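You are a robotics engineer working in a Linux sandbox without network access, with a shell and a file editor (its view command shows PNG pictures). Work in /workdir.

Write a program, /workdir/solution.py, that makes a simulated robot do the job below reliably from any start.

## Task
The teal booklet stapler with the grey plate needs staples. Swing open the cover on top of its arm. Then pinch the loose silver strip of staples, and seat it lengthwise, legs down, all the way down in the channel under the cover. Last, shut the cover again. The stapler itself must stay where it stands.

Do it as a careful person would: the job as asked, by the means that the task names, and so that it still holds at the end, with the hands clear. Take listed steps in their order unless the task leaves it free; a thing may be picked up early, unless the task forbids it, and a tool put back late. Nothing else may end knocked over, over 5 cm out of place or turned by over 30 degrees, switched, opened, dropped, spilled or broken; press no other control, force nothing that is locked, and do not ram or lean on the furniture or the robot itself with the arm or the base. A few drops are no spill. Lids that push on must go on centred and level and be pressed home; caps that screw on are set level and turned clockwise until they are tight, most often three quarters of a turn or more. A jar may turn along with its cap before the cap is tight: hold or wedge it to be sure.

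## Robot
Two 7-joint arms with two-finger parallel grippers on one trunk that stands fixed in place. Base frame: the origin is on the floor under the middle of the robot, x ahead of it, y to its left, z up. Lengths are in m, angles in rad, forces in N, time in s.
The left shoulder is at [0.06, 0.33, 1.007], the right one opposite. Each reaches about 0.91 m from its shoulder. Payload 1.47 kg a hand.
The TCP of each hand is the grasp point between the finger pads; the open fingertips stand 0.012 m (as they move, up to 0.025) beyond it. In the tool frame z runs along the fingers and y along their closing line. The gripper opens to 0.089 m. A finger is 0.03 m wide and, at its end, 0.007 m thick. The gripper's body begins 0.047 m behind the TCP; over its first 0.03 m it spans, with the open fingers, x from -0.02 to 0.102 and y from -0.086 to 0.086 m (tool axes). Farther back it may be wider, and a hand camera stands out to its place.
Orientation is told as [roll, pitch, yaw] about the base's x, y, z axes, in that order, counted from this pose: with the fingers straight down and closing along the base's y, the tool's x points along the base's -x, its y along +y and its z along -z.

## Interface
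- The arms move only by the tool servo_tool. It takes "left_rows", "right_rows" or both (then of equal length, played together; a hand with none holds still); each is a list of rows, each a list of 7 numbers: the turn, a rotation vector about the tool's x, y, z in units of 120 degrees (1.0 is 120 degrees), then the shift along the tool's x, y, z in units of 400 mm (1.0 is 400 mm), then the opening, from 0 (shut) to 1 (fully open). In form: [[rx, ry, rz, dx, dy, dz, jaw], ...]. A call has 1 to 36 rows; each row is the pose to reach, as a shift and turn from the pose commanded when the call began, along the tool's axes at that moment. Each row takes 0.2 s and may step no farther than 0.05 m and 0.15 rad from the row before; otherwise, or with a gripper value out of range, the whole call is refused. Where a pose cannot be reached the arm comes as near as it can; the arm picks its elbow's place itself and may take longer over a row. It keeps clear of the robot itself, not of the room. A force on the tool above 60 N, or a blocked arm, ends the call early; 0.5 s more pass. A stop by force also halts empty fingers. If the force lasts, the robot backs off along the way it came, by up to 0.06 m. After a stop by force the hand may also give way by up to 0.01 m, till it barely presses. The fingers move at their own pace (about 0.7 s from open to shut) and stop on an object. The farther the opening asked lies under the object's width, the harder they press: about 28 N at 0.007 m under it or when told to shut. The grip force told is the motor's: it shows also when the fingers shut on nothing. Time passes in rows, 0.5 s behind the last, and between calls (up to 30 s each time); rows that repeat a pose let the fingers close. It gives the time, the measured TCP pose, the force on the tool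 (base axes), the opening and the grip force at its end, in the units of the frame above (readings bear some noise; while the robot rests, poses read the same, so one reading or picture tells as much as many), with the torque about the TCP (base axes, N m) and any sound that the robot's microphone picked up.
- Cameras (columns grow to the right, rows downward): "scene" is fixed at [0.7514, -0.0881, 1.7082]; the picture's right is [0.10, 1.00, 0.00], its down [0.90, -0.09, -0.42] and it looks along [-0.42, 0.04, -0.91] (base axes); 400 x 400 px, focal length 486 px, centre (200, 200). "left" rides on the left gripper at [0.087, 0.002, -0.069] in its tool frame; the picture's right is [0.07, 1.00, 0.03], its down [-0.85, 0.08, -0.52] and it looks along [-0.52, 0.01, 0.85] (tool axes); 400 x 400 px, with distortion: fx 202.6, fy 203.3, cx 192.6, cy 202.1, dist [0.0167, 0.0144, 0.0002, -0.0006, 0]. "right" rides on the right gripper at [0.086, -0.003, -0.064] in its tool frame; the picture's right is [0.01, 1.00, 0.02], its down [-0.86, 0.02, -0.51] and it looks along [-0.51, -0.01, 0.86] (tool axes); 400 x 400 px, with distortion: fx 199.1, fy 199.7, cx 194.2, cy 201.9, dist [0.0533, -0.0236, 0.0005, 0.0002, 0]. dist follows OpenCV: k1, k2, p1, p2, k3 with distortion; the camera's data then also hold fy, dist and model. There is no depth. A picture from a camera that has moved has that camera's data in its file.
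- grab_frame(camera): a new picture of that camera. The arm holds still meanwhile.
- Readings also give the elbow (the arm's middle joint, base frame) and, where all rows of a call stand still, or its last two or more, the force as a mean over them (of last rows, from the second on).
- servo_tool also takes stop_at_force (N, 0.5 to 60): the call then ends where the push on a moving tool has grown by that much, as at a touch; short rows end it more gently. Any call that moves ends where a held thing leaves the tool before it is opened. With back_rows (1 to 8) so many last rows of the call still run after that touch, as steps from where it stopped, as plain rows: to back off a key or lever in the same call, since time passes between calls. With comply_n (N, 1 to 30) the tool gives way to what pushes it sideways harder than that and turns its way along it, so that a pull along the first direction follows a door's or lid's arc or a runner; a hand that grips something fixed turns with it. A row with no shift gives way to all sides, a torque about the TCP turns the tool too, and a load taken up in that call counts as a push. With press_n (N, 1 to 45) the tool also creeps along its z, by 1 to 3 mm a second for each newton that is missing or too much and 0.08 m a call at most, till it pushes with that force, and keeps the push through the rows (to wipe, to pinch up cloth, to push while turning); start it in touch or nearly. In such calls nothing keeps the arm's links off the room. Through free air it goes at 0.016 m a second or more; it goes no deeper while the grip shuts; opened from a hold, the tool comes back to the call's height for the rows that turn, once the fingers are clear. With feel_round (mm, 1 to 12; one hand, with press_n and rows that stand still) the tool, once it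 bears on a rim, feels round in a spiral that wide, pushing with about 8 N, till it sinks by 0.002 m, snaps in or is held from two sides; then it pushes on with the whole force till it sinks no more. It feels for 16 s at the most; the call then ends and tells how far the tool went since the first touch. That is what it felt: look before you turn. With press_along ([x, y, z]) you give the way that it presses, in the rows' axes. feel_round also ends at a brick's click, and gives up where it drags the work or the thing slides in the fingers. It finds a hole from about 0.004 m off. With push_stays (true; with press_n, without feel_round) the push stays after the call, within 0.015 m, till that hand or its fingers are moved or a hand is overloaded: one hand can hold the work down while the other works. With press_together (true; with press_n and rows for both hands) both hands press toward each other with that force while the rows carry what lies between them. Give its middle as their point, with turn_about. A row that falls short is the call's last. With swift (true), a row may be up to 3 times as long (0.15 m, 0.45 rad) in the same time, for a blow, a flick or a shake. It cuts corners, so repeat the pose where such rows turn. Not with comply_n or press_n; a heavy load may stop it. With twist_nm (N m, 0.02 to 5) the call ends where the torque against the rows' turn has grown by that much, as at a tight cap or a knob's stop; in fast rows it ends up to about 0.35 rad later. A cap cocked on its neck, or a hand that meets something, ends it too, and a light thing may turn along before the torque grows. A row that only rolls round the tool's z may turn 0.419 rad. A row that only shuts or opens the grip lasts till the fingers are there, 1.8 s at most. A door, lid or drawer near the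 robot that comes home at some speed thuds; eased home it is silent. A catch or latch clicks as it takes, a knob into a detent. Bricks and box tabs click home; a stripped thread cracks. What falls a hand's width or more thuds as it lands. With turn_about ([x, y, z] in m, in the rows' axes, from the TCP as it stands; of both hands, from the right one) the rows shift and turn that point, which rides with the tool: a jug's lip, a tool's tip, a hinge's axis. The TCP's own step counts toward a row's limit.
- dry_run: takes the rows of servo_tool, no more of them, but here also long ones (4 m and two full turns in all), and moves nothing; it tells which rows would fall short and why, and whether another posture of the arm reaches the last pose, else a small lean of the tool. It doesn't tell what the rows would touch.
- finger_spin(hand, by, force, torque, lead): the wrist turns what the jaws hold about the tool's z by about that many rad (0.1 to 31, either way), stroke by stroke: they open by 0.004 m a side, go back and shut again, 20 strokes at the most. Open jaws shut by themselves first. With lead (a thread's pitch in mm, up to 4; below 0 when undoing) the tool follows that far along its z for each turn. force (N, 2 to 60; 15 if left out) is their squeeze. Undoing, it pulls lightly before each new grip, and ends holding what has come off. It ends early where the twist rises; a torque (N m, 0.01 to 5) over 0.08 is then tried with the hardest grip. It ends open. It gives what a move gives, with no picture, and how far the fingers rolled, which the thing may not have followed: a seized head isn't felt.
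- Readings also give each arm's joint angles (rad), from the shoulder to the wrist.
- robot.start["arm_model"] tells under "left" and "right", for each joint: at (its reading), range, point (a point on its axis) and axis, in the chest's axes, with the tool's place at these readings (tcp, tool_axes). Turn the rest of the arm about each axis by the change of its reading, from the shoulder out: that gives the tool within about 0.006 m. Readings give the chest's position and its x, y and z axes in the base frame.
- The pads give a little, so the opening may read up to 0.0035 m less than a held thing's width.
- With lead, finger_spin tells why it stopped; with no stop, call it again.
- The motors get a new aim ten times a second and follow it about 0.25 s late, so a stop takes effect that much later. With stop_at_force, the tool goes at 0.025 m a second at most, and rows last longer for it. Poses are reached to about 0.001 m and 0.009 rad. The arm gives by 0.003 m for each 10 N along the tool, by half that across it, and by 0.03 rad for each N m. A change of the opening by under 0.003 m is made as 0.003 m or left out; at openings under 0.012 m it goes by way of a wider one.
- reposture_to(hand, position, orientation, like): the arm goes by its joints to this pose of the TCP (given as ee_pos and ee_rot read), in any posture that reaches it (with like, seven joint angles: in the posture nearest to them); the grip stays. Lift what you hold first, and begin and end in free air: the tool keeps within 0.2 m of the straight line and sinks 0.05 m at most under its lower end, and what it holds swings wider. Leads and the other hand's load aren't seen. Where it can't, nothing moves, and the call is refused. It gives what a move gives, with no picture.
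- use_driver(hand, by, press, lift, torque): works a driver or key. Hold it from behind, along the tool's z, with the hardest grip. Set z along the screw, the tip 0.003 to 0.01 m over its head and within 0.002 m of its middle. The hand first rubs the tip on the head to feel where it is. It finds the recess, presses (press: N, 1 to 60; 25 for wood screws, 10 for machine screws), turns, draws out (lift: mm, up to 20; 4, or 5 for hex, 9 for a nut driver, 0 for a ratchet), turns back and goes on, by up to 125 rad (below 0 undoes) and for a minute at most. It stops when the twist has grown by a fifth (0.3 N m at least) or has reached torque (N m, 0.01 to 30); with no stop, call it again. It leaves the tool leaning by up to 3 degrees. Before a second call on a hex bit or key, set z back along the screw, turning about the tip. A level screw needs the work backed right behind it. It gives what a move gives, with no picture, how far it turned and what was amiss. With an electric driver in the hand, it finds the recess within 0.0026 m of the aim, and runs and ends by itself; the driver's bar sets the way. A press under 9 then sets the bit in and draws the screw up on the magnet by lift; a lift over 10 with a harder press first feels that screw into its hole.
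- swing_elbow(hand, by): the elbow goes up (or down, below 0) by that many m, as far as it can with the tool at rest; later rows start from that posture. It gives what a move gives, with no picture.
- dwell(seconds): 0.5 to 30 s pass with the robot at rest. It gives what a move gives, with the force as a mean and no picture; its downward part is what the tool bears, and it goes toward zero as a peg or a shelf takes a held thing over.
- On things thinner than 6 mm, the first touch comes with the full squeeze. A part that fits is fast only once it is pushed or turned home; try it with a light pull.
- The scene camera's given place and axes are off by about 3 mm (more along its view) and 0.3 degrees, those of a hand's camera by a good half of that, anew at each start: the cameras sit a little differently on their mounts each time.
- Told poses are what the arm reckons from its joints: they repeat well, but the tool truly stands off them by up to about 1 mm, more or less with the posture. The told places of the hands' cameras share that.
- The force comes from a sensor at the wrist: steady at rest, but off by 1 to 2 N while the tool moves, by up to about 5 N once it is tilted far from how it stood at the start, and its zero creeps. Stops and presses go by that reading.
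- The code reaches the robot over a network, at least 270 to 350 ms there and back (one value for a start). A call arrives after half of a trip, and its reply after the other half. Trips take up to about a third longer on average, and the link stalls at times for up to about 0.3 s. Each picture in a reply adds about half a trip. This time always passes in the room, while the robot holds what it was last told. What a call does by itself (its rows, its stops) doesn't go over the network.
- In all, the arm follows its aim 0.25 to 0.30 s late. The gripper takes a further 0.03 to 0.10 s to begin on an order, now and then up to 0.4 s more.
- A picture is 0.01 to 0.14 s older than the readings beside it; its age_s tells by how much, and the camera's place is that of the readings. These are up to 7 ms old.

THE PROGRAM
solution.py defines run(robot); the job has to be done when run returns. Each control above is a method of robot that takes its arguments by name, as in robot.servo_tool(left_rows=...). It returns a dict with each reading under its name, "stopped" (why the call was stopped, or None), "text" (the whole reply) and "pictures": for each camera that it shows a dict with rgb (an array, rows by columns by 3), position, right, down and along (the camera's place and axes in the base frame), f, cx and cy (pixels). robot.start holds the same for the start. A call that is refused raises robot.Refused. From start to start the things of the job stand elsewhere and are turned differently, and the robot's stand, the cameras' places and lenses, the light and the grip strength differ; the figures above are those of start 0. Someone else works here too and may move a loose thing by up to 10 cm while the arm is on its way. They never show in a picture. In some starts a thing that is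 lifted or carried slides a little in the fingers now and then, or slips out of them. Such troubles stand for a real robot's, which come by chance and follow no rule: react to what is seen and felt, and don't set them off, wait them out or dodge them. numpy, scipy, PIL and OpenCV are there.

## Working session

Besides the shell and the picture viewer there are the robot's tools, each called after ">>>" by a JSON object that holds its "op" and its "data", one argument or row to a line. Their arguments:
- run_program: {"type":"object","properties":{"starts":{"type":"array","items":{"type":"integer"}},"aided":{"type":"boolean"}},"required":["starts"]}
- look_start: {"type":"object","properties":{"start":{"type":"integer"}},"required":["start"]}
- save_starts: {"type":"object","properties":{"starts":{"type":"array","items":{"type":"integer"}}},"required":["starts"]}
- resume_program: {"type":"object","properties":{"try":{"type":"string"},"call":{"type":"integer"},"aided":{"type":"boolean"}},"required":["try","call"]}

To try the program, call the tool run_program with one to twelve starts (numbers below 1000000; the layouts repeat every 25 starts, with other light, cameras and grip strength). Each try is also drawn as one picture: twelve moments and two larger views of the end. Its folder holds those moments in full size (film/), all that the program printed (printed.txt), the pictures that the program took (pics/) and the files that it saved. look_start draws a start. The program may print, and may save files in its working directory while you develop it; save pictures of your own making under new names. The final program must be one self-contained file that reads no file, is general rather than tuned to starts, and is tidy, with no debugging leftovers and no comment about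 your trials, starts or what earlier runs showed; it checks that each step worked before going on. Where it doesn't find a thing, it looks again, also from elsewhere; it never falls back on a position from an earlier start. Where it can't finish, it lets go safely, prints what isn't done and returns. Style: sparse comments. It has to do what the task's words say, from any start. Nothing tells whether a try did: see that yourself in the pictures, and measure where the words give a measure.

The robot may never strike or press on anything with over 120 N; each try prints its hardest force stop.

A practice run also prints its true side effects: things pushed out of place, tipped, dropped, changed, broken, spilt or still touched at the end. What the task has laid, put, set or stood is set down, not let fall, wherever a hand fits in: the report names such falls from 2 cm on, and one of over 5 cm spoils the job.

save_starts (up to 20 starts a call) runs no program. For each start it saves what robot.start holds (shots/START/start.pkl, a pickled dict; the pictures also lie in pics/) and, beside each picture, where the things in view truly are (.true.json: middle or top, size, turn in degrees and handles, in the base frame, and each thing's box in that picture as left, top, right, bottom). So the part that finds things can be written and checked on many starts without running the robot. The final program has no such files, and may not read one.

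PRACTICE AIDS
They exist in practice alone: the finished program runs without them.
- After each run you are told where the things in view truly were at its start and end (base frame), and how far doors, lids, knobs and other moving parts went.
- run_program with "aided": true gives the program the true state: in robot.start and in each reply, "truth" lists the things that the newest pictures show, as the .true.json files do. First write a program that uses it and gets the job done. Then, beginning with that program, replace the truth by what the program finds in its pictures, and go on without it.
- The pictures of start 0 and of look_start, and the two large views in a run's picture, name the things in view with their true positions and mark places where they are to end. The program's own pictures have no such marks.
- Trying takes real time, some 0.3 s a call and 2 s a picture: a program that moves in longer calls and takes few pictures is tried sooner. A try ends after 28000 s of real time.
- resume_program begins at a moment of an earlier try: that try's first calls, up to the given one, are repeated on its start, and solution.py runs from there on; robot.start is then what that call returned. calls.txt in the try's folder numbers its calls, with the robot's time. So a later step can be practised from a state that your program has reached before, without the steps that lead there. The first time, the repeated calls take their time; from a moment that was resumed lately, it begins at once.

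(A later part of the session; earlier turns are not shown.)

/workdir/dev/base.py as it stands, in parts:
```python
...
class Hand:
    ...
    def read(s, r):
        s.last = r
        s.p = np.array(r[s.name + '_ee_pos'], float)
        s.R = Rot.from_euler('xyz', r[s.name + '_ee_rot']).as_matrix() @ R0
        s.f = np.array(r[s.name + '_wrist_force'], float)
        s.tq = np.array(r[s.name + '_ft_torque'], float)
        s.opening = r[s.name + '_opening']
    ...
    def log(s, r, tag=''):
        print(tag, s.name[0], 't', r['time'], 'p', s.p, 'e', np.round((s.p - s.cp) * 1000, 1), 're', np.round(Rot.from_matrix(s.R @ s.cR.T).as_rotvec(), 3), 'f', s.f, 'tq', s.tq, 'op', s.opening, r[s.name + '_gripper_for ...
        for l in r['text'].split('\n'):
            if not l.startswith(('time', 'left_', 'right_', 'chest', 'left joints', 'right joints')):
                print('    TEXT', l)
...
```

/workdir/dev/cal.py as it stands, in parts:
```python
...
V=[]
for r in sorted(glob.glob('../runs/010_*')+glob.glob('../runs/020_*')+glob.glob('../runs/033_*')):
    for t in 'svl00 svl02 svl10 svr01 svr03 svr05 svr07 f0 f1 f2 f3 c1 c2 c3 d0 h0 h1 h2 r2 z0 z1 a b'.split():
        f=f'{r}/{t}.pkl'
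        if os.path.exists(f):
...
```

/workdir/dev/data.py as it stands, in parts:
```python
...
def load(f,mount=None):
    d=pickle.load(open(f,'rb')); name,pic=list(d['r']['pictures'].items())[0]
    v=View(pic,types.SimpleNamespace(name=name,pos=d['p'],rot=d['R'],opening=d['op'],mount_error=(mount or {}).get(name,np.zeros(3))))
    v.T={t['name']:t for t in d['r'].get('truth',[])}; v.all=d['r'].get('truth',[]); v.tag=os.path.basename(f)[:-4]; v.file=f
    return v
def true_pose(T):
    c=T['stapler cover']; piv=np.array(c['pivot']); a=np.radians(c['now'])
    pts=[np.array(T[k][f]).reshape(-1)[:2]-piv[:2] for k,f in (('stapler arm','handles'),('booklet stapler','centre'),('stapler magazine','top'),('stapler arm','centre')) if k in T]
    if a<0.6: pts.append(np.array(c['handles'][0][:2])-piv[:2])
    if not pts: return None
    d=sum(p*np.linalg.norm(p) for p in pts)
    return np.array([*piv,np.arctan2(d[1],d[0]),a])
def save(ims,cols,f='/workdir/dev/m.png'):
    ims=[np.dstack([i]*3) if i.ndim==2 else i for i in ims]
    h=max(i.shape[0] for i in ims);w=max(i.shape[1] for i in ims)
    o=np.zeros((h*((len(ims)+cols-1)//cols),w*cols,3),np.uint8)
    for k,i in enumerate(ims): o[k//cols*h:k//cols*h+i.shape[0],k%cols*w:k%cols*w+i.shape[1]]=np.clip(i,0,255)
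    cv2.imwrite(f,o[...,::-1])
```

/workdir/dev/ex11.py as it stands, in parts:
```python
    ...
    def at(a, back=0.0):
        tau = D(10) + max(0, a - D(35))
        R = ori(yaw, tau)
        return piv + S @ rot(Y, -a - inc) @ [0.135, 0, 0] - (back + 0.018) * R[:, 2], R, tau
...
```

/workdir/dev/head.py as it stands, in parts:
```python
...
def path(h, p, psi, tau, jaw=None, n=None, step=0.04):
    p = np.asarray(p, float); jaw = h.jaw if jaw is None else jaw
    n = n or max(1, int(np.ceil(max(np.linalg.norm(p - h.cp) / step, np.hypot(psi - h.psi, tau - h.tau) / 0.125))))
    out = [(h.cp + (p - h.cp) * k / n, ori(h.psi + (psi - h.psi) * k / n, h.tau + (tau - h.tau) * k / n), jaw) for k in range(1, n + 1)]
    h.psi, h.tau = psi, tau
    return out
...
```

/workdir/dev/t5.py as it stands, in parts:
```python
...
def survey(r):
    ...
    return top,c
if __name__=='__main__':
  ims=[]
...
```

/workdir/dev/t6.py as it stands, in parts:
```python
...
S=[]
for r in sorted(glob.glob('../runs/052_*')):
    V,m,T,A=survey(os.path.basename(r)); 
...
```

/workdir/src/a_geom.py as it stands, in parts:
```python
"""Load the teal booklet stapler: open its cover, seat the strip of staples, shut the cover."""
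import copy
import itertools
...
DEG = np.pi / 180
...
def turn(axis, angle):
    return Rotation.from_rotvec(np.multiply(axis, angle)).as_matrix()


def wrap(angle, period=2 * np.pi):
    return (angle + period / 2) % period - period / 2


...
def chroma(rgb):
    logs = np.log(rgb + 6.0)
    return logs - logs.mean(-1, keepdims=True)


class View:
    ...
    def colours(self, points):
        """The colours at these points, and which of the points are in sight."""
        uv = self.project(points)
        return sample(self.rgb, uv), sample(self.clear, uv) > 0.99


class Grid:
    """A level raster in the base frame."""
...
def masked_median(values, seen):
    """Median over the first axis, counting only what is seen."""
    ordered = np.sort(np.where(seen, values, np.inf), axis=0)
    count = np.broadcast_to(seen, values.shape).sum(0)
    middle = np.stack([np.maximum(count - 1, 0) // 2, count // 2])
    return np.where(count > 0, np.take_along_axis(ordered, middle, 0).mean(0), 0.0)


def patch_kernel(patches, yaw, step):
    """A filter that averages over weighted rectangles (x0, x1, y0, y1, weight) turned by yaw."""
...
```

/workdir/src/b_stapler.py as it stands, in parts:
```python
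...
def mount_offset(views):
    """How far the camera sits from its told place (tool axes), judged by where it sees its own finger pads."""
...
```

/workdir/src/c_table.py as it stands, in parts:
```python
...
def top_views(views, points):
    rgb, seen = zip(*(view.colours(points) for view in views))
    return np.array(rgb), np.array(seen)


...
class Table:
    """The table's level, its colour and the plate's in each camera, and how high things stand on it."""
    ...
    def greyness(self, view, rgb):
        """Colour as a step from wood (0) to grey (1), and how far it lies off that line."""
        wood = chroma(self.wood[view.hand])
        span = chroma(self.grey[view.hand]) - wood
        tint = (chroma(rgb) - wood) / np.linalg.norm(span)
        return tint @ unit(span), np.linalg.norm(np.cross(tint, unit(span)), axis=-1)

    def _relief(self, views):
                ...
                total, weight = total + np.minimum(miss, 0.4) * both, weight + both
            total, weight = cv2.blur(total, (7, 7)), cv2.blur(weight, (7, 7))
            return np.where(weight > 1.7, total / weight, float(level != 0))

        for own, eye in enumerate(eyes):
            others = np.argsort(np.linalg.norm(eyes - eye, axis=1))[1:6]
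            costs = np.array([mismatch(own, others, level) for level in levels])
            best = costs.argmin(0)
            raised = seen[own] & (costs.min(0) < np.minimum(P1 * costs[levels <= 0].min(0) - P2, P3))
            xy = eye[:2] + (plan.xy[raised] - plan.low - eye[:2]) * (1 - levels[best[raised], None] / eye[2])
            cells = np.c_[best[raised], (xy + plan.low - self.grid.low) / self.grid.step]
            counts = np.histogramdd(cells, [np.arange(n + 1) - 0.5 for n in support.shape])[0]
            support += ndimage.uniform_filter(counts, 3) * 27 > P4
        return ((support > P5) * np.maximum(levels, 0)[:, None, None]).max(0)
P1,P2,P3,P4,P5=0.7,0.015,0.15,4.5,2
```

```bash
cd /workdir && python3 - <<'E'
s=open('src/c_table.py').read()
s=s.replace("P1,P2,P3,P4,P5=0.7,0.015,0.15,4.5,2\n","").replace("P1 *","0.75 *").replace("- P2, P3","- 0.012, 0.25").replace("> P4","> 4.5").replace("> P5","> 2")
s=s.replace("""            raised = seen[own] & (costs.min(0) < np.minimum(0.75 * costs[levels <= 0].min(0) - 0.012, 0.25))
""","""            raised = costs.min(0) < np.minimum(0.75 * costs[levels <= 0].min(0) - 0.012, 0.25)
            raised &= seen[own] & (best < len(levels) - 1)
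""")
open('src/c_table.py','w').write(s)
E
cat > src/d_strip.py <<'E'


# ---------------------------------------------------------------- the strip of staples

LENGTH, WIDTH, HEIGHT = 0.052, 0.013, 0.006


def silver_map(views, table, points):
    """How much each point looks like bare metal on wood."""
    values, seens = [], []
    for view in views:
        rgb, seen = view.colours(points)
        grey, off = table.greyness(view, rgb)
        values.append(np.clip(np.minimum(grey, 2.6 - grey) - 2 * np.maximum(off - 0.45, 0), -0.2, 1))
        seens.append(seen)
    return masked_median(np.array(values), np.array(seens)).astype(np.float32)


def best_bars(contrast, grid, width, count):
    """The places (score, xy, yaw) where a bar of the strip's size stands out on all sides."""
    a, b, gap = LENGTH / 2, width / 2, grid.step
    patches = [(-a + gap, 0, -b + gap, b - gap, 1), (0, a - gap, -b + gap, b - gap, 1),
               (-a, a, b + gap, b + 0.008, 1), (-a, a, -b - 0.008, -b - gap, 1),
               (a + gap, a + 0.01, -b, b, 1), (-a - 0.01, -a - gap, -b, b, 1)]
    yaws, scores = np.arange(0, 180, 5) * DEG, []
    for yaw in yaws:
        means = np.array([cv2.filter2D(contrast, -1, patch_kernel([patch], yaw, grid.step)) for patch in patches])
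        scores.append(means[:2].min(0) - 0.6 * means[2:].max(0) - 0.4 * means[2:].mean(0))
    best, turned, found = np.max(scores, 0), np.argmax(scores, 0), []
    for _ in range(count):
        cell = np.unravel_index(np.argmax(best), best.shape)
        found.append((best[cell], grid.xy[cell], yaws[turned[cell]]))
        best[np.linalg.norm(grid.xy - grid.xy[cell], axis=-1) < 0.035] = -1
    return found
E
cat > dev/t7.py <<'E'
from t5 import *
Table._relief=lambda s,v:None
def rep(F,t):
    c=np.array(t['centre'][:2]); return ' '.join('%.2f%s'%(s,'*(%.0f,%.0f,%.0f)'%(*(xy-c)*1e3,wrap(y-t['yaw']*DEG,np.pi)/DEG) if np.linalg.norm(xy-c)<.02 else '') for s,xy,y in F)
for r in sorted(glob.glob('../runs/052_*')+glob.glob('../runs/010_*')):
    V,m,T,A=survey(os.path.basename(r)); tp=true_pose(T); tb=Table(V,tp); t=time.time(); g=Grid((.33,-.55),(.88,.6),.002)
    F=best_bars(silver_map(V,tb,g.at(tb.z+HEIGHT)),g,WIDTH,3); print(r[8:],rep(F,T['strip of staples']),round(time.time()-t,1))
for r in sorted(glob.glob('../runs/020_*')+glob.glob('../runs/033_*')):
    V=[load(f'{r}/{t}.pkl') for t in 'ab']; T={**V[0].T,**V[1].T}; tb=Table(V,true_pose(T)); out=[]
    m={'left':mount_offset([load(f'{r}/{t}.pkl') for t in ('a','p0','p1')])}
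    for f in sorted(glob.glob(r+'/p[0-9].pkl')):
        v=load(f,m); t=v.T['strip of staples']; c=np.array(t['centre'][:2]); g=Grid(c-.1307,c+.13,.0015)
        out.append(rep(best_bars(silver_map([v],tb,g.at(tb.z+HEIGHT)),g,WIDTH,2),t))
    print(r[8:],' | '.join(out))
E
cd dev && python3 t7.py
```

```text
010_start21 0.75*(0,2,-1) 0.48 0.45 1.7
010_start4 0.91*(-2,0,-2) 0.44 0.38 1.7
010_start7 0.62*(-1,1,-1) 0.56 0.51 1.7
010_start9 0.69*(0,1,-3) 0.61 0.57 1.7
052_start100 0.80*(1,1,0) 0.46 0.39 1.7
052_start101 1.04*(-1,1,-1) 0.52 0.46 1.8
052_start102 0.98*(-2,0,0) 0.54 0.49 1.8
052_start104 0.97*(0,0,3) 0.48 0.46 1.8
052_start106 0.73*(0,0,0) 0.49 0.38 1.8
052_start108 1.03*(-1,0,-1) 0.61 0.58 1.8
052_start109 0.90*(-2,1,2) 0.54 0.49 1.8
052_start111 0.80*(0,1,1) 0.41 0.38 1.9
052_start112 0.91*(0,1,-1) 0.54 0.52 1.8
052_start114 0.83*(1,1,-3) 0.51 0.44 1.8
052_start117 0.83*(0,3,-3) 0.66 0.66 1.8
052_start121 0.82*(2,0,4) 0.58 0.44 1.9
020_start0 1.09*(-2,-2,0) 0.42 | 0.99*(-2,-2,0) 0.44 | 0.64 0.49
020_start1 1.04*(-2,-0,-1) 0.33 | 1.07*(-0,-0,-1) 0.28 | 1.05*(-0,-0,-1) 0.21
020_start14 0.69*(-0,-0,-3) 0.23 | 0.59*(1,-0,-3) 0.28 | 0.70*(-0,1,-3) 0.39
020_start19 0.78*(1,-0,0) 0.10 | 0.68*(-0,-0,0) 0.18 | 0.77*(-0,-0,1) 0.27
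020_start2 1.08*(-0,-0,0) 0.28 | 1.11*(-0,-0,0) 0.22 | 1.02*(-0,-0,0) 0.27
020_start25 1.15*(-0,-2,0) 0.30 | 1.19*(-0,-2,0) 0.51 | 1.17*(-0,-0,0) 0.28
020_start26 1.11*(-0,1,-1) 0.45 | 1.18*(-0,1,-1) 0.37 | 1.13*(-0,1,-1) 0.22
020_start8 0.97*(-0,-2,-1) 0.30 | 1.09*(-0,-0,-1) 0.38 | 1.01*(-2,1,3) 0.36
033_start11 0.86*(-0,1,-4) 0.17 | 0.70*(-2,-0,1) 0.36 | 0.51*(6,3,-19) 0.33
033_start2 1.07*(1,-0,0) 0.28 | 1.11*(-0,-0,0) 0.22 | 1.02*(-0,-0,0) 0.28
033_start28 0.89*(-0,1,1) 0.60 | 0.94*(1,-0,1) 0.55 | 0.78*(-2,-0,1) 0.40
033_start3 0.90*(-0,-0,1) 0.57 | 0.93*(-0,-0,1) 0.20 | 0.98*(-2,1,1) 0.27
033_start4 0.57*(-2,-0,-2) 0.25 | 0.38*(-0,-0,-2) 0.28 | 0.26 0.19 | 0.39*(-3,-2,-2) 0.25 | 0.42 0.39*(4,3,-27)
033_start5 0.83*(-0,-0,1) 0.36 | 0.79*(1,-2,1) 0.45 | 0.72*(-0,-0,2) 0.19 | 0.75*(-0,-0,2) 0.18 | 0.75*(-2,1,2) 0.21
033_start53 0.97*(-2,-0,1) 0.64 | 0.86*(-2,-0,1) 0.20 | 0.60*(-3,-0,6) 0.20
033_start9 0.78*(-0,-0,2) 0.31 | 0.83*(-0,-0,2) 0.20 | 0.60*(-3,1,-3) 0.18
```

```bash
cd /workdir/dev && cat > t8.py <<'E'
from t5 import *
Table._relief=lambda s,v:None
A=[];B=[]
for r,p in [('033_start4','p1'),('033_start4','p4'),('033_start11','p1'),('033_start11','p2'),('033_start53','p2'),('020_start0','p2')]:
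    r='../runs/'+r; V=[load(f'{r}/{t}.pkl') for t in 'ab']; T={**V[0].T,**V[1].T}; tb=Table(V,true_pose(T))
    v=load(f'{r}/{p}.pkl'); t=v.T['strip of staples']; c=np.array(t['centre'][:2]); g=Grid(c-.05,c+.05,.0004); P=g.at(tb.z+HEIGHT)
    A.append(255*(v.colours(P)[0]/255)**.6); B.append(silver_map([v],tb,P)*200+40); print(tb.wood['left'],tb.grey['left'],v.colours(np.array([[*c,tb.z+.006]]))[0],v.opening)
save(A+B,6)
E
python3 t8.py
```

```text
[81.6875 56.875  45.6289] [123.0391 121.2812 109.7266] [[225.5  250.25 254.5 ]] 0.0887
[81.6875 56.875  45.6289] [123.0391 121.2812 109.7266] [[225.3076 249.8389 253.8389]] 0.0324
[146.5742 124.5273  90.1514] [234.3755 212.4033 196.4849] [[190.     183.5312 182.8438]] 0.0887
[146.5742 124.5273  90.1514] [234.3755 212.4033 196.4849] [[156.2881 150.8018 156.9824]] 0.032
[178.25   125.5039 108.0825] [248.833  227.9746 211.2373] [[194.79   172.2363 166.5801]] 0.032
[162.9922 114.9502 101.0781] [182.8008 154.6777 134.7646] [[103.5938  81.7207  63.7207]] 0.032
```

View /workdir/dev/m.png

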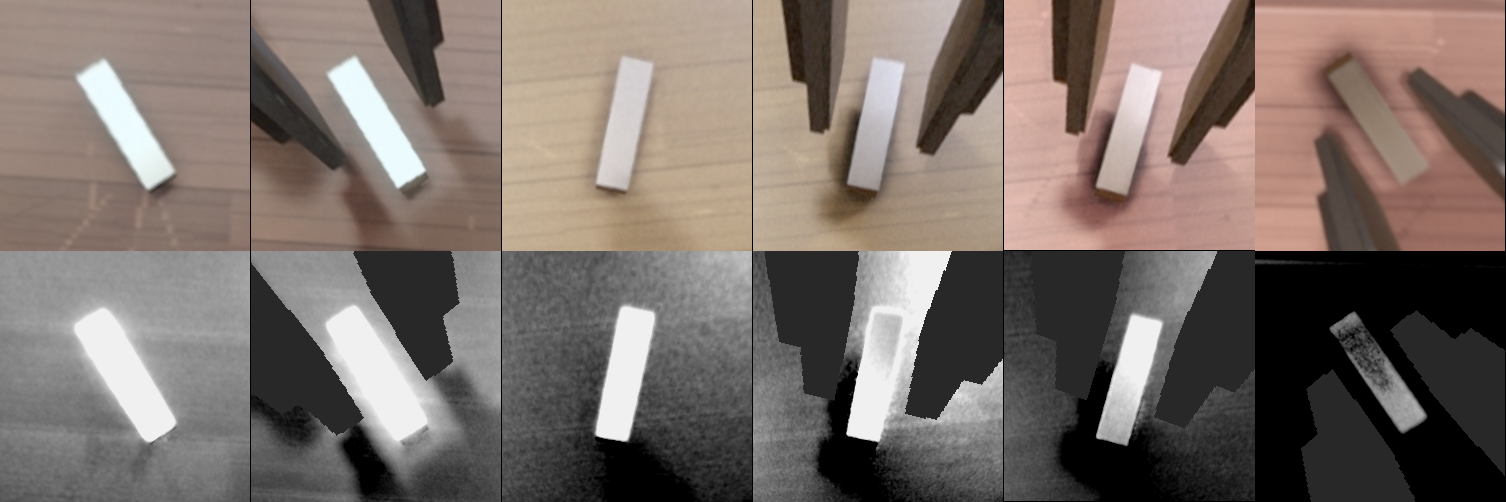

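```bash
cd /workdir && cat > src/d_strip.py <<'E'


# ---------------------------------------------------------------- the strip of staples

LENGTH, WIDTH, HEIGHT = 0.052, 0.013, 0.006
Strip = collections.namedtuple("Strip", "score foot yaw")


def best_places(rate, grid, z, count):
    """The places and headings that a function of the heading rates best."""
    yaws = np.arange(0, 180, 4) * DEG
    best, heading = np.full(grid.xy.shape[:2], -1.0), np.zeros(grid.xy.shape[:2])
    for yaw in yaws:
        score = rate(yaw)
        heading[score > best] = yaw
        best = np.maximum(best, score)
    found = []
    for _ in range(count):
        cell = np.unravel_index(np.argmax(best), best.shape)
        found.append(Strip(best[cell], np.array([*grid.xy[cell], z]), heading[cell]))
        best[np.linalg.norm(grid.xy - grid.xy[cell], axis=-1) < 0.05] = -1
    return found


def patch_means(image, patches, yaw, step):
    image = image.astype(np.float32)
    return np.array([cv2.filter2D(image, -1, patch_kernel([(*patch, 1)], yaw, step)) for patch in patches])


def over_stapler(pose, xy, margin=0.0):
    """Which points lie over the plate, and which over the base or the arm."""
    x, y = np.moveaxis((xy - pose[:2]) @ turn(Z, pose[3])[:2, :2], -1, 0)
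    plate = (x > PLATE[0] - margin) & (x < PLATE[1] + margin) & (abs(y) < PLATE[3] + margin)
    return plate, (x > -0.013 - margin) & (x < 0.155 + margin) & (abs(y) < 0.022 + margin)


def strips_from_afar(views, table, stapler, count=4):
    """Small grey bars on bare wood, the likeliest first."""
    grid = Grid((0.33, -0.55), (0.88, 0.6), 0.002)
    rgb, seen = top_views(views, grid.at(table.z + HEIGHT))
    grey, off = (masked_median(np.array(a), seen) for a in zip(*map(table.greyness, views, rgb)))
    silver = np.clip(np.minimum(grey, 2.6 - grey) - 2 * np.maximum(off - 0.45, 0), -0.2, 1)
    silver[np.any(over_stapler(stapler, grid.xy, 0.003), 0)] = -1
    strange = np.minimum(np.maximum(grey, off - 0.3), 1.5)
    a, b = LENGTH / 2, WIDTH / 2
    inner = [(0.002 - a, 0, -0.0045, 0.0045), (0, a - 0.002, -0.0045, 0.0045)]
    outer = [(-a, a, b + 0.002, b + 0.008), (-a, a, -b - 0.008, -b - 0.002),
             (a + 0.002, a + 0.01, -b, b), (-a - 0.01, -a - 0.002, -b, b)]

    def rate(yaw):
        around = patch_means(strange, outer, yaw, grid.step)
        return patch_means(silver, inner, yaw, grid.step).min(0) - 0.5 * around.max(0) - 0.5 * around.mean(0)

    return best_places(rate, grid, table.z, count)


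def strip_outline(view, table, grid, z, size, allowed, on_wood):
    """The plain patch that is edged all round like the top of the strip, lying at level z."""
    rgb, seen = view.colours(grid.at(z + size[1]))
    looks = np.log(rgb + 12) + 2 * chroma(rgb)
    slopes = np.stack([ndimage.gaussian_filter(looks, (0.9, 0.9, 0), order) for order in ((1, 0, 0), (0, 1, 0))], -1)
    seen = ndimage.binary_erosion(seen, iterations=3)
    busy = np.where(seen, np.tanh(np.linalg.norm(slopes, axis=(-1, -2)) / 0.1), 0.7)
    grey, off = table.greyness(view, rgb)
    a, b, rim = LENGTH / 2, size[0] / 2, 0.0008
    core = [(0.004 - a, a - 0.004, -max(b - 0.0035, rim), max(b - 0.0035, rim))]
    sides = [(x0, x1, y - rim, y + rim) for y in (-b, b) for x0, x1 in ((0.001 - a, 0), (0, a - 0.001))]
    ends = [(x - rim, x + rim, 0.001 - b, b - 0.001) for x in (-a, a)]
    beside = [(-a, a, y - 0.002, y + 0.002) for y in (-b - 0.005, b + 0.005)]

    def rate(yaw):
        along, across = np.moveaxis(np.linalg.norm(slopes @ turn(Z, yaw)[:2, :2], axis=-2), -1, 0)
        edges = np.concatenate([patch_means(np.where(seen, np.tanh((p - q) / 0.05), 0.3), patches, yaw, grid.step)
                                for p, q, patches in ((across, along, sides), (along, across, ends))])
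        score = 0.5 * edges.min(0) + 0.5 * edges.mean(0) - 0.5 * patch_means(busy, core, yaw, grid.step)[0]
        score -= patch_means(np.clip(np.maximum(off - 0.7, grey - 2.2), 0, 0.5), core, yaw, grid.step)[0]
        if on_wood:
            inside, *around = patch_means(grey, core + beside, yaw, grid.step)
            score -= np.clip(0.35 - inside + np.min(around, 0), 0, 0.3)
        return np.where(allowed, score, -1)

    return best_places(rate, grid, z, 1)[0]


def strip_from_near(view, table, stapler, centre, radius):
    """The best match within a radius: flat or on its side, on the table or on the plate."""
    grid = Grid(centre[:2] - radius - 0.035, centre[:2] + radius + 0.035, 0.001)
    near = np.linalg.norm(grid.xy - centre[:2], axis=-1) < radius
    plate, base = over_stapler(stapler, grid.xy)
    floors = [(table.z, near & ~plate & ~base, True), (table.z + PLATE_TOP - FOOT, near & plate & ~base, False)]
    found = [strip_outline(view, table, grid, z, size, allowed, on_wood)
             for z, allowed, on_wood in floors if allowed.any() for size in ((WIDTH, HEIGHT), (HEIGHT, WIDTH))]
    return max(found + [Strip(-1.0, centre, 0.0)], key=lambda strip: strip.score)
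E
sed -i 's/^import copy/import collections\nimport copy/' src/a_geom.py
cat > dev/t7.py <<'E'
from t5 import *
Table._relief=lambda s,v:None
def rep(F,t):
    c=np.array(t['centre'][:2]); return ' '.join('%.2f%s'%(s,'*(%.0f,%.0f,%.0f)'%(*abs(xy[:2]-c)*1e3,wrap(y-t['yaw']*DEG,np.pi)/DEG) if np.linalg.norm(xy[:2]-c)<.02 else '') for s,xy,y in F)
if __name__=='__main__':
  out=[]
  for r in sorted(glob.glob('../runs/052_*')+glob.glob('../runs/010_*')):
    V,m,T,A=survey(os.path.basename(r)); tp=true_pose(T); tb=Table(V,tp); t=time.time()
    out.append(r[17:]+' '+rep(strips_from_afar(V,tb,tp,2),T['strip of staples']))
  print(' | '.join(out),time.time()-t)
  for r in sorted(glob.glob('../runs/020_*')+glob.glob('../runs/033_*')):
    V=[load(f'{r}/{t}.pkl') for t in 'ab']; T={**V[0].T,**V[1].T}; tp=true_pose(T); tb=Table(V,tp); out=[]
    m={'left':mount_offset([load(f'{r}/{t}.pkl') for t in ('a','p0','p1')])}; false=[]
    for f in sorted(glob.glob(r+'/p[0-9].pkl')):
        v=load(f,m); t=v.T['strip of staples']; c=np.array(t['centre']); t0=time.time()
        out.append(rep([strip_from_near(v,tb,tp,c+.0004,.05)],t)); dt=time.time()-t0
        false.append(max(strip_from_near(v,tb,tp,c+d,.05).score for d in ([.08,0,0],[-.08,0,0],[0,.08,0],[0,-.08,0])))
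    print(r[8:],' | '.join(out),np.round(false,2),round(dt,1))
E
cd dev && python3 t7.py
```

```text
Still running in the background as job /tmp/bash_jobs.1000/13be5b5183cb (pid 5927).
```

```bash
cat /tmp/bash_jobs.1000/13be5b5183cb/stdout; top -bn1 | head -12
```

```text
21 0.79*(0,2,-4) 0.48 | 4 0.92*(2,0,0) 0.43 | 7 0.68*(1,1,-2) 0.44 | 9 0.69*(0,1,-2) 0.60 | 100 0.82*(1,1,-3) 0.43 | 101 1.06*(1,1,-2) 0.52 | 102 0.98*(2,0,0) 0.61 | 104 0.99*(0,0,0) 0.49 | 106 0.74*(0,0,2) 0.37 | 108 1.04*(1,0,2) 0.40 | 109 0.92*(2,1,2) 0.59 | 111 0.81*(0,1,-1) 0.36 | 112 0.95*(0,1,-1) 0.59 | 114 0.88*(1,1,0) 0.42 | 117 0.90*(0,3,1) 0.67 | 121 0.85*(2,0,4) 0.46 2.547072410583496
020_start0 0.76*(0,1,-3) | 0.86*(1,1,1) | 0.83*(1,1,1) [0.08 0.24 0.07] 2.1
020_start1 0.82*(1,1,-2) | 0.91*(1,0,-2) | 0.89*(1,0,-2) [-0.    0.15  0.18] 2.2
020_start14 0.90*(0,0,0) | 0.94*(0,0,0) | 0.79*(0,1,0) [0.24 0.34 0.46] 1.9
020_start19 0.85*(0,0,-1) | 0.88*(1,1,-1) | 0.89*(1,1,0) [0.06 0.12 0.06] 1.9
020_start2 0.85*(0,0,0) | 0.91*(0,0,0) | 0.83*(1,1,0) [0.04 0.08 0.07] 1.9
020_start25 0.84*(0,3,1) | 0.89*(0,2,1) | 0.87*(1,2,1) [0.25 0.18 0.1 ] 1.8
020_start26 0.80*(1,1,-2) | 0.88*(2,0,-2) | 0.87*(1,0,-2) [0.03 0.09 0.17] 1.8
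020_start8 0.82*(0,2,-2) | 0.87*(0,2,2) | 0.89*(1,1,2) [0.28 0.14 0.11] 3.4
033_start11 0.92*(0,0,-1) | 0.92*(1,0,-1) | 0.85*(1,0,-1) [0.1  0.04 0.1 ] 2.0
033_start2 0.88*(1,0,0) | 0.92*(0,0,0) | 0.84*(0,1,0) [0.04 0.08 0.11] 2.1
033_start28 0.92*(0,1,0) | 0.90*(0,0,0) | 0.84*(1,0,0) [0.11 0.08 0.25] 2.1
033_start3 0.91*(0,0,0) | 0.90*(1,0,0) | 0.87*(1,0,0) [-0.02  0.12  0.09] 2.1
033_start4 0.91*(1,0,0) | 0.94*(1,1,0) | 0.01 | 0.95*(1,1,0) | 0.96*(0,0,0) [0.1  0.15 0.04 0.1  0.05] 2.0
033_start5 0.87*(0,1,-1) | 0.91*(0,1,-1) | 0.86*(0,0,-1) | 0.90*(0,1,-1) | 0.79*(0,0,-1) [0.1  0.1  0.06 0.18 0.09] 2.1
033_start53 0.89*(1,0,0) | 0.90*(1,0,0) | 0.84*(0,0,0) [-0.06  0.1   0.2 ] 2.0
033_start9 0.85*(0,0,2) | 0.90*(0,0,2) | 0.76*(0,0,-2) [0.2  0.13 0.05] 2.0
top - 09:44:07 up  5:11,  0 users,  load average: 0.99, 0.90, 0.60
Tasks: 86 total, 1 running, 85 sleep, 0 d-sleep, 0 stopped, 0 zombie
%Cpu(s):  0.0 us,  2.3 sy,  0.0 ni, 95.3 id,  0.0 wa,  0.0 hi,  0.0 si,  2.3 st 
MiB Mem :   3983.7 total,   3619.4 free,    314.3 used,    273.1 buff/cache     
MiB Swap:      0.0 total,      0.0 free,      0.0 used.   3669.4 avail Mem 

  PID USER      PR  NI    VIRT    RES    SHR S  %CPU  %MEM     TIME+ COMMAND
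 5921 root      20   0       0      0      0 I   4.9   0.0   0:01.50 kdamond.0
    1 root      10 -10   65296  13408  10196 S   0.0   0.3   0:46.49 process_a+
    2 root      20   0       0      0      0 S   0.0   0.0   0:00.00 kthreadd
    3 root      20   0       0      0      0 S   0.0   0.0   0:00.00 pool_work+
    4 root       0 -20       0      0      0 I   0.0   0.0   0:00.00 kworker/R+
```

```bash
cd /workdir && python3 - <<'E'
import pickle,glob,numpy as np
np.set_printoptions(suppress=True,precision=3,linewidth=200)
D=[pickle.load(open(f,'rb')) for f in glob.glob('shots/*/start.pkl')]
print(list(D[0].keys()))
for k in ['left_ee_pos','right_ee_pos','left_ee_rot','right_ee_rot','left_joint angles','right_joint angles','chest position']:
    a=np.array([d[k] for d in D]); print(k,a.min(0),a.max(0))
d=pickle.load(open('runs/052_start100/svl00.pkl','rb'))['r']; print(list(d.keys()))
E
grep -h TEXT runs/0[23]*/log.txt | sed 's/[0-9.]\+/N/g' | cut -c1-230 | sort | uniq -c | sort -rn | head -14
```

```text
['stopped', 'text', 'time', 'left_ee_pos', 'left_ee_rot', 'left_wrist_force', 'left_ft_torque', 'left_opening', 'left_gripper_force', 'left_joint angles', 'left_elbow', 'right_ee_pos', 'right_ee_rot', 'right_wrist_force', 'right_ft_torque', 'right_opening', 'right_gripper_force', 'right_joint angles', 'right_elbow', 'chest position', 'chest axes', 'pictures', 'arm_model']
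left_ee_pos [0.316 0.025 1.133] [0.386 0.272 1.247]
right_ee_pos [ 0.295 -0.305  1.127] [ 0.399 -0.06   1.246]
left_ee_rot [-0.002 -0.004 -0.004] [0.002 0.002 0.004]
right_ee_rot [-0.007 -0.003 -0.007] [0.004 0.002 0.007]
left_joint angles [ 0.562 -0.672 -0.593  1.374 -0.349  1.569 -2.574] [ 1.398 -0.07   0.188  2.032  0.028  1.953 -2.288]
right_joint angles [ 0.463 -0.745 -0.756  1.323 -0.504  1.592 -2.55 ] [ 1.386 -0.04   0.22   2.084  0.014  1.981 -2.367]
chest position [-0.    -0.     1.007] [0.    0.    1.007]
['stopped', 'text', 'taken', 'truth', 'pictures']
     44     TEXT stopped in row N (left hand): the force on the tool changed by as much as was asked; the commanded pose now lies on the row's line, as far along as the tool got
      4     TEXT left hand out of reach, approached as far as the arm can: row N (row N: the arm is stretched; short by N m and N rad)
      1     TEXT stopped in row N (left hand): the held thing left the tool; the commanded pose is now the measured one
      1     TEXT stopped in row N (left hand): the force on the tool changed by as much as was asked (hand on the other arm); the commanded pose now lies on the row's line, as far along as the tool got
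```

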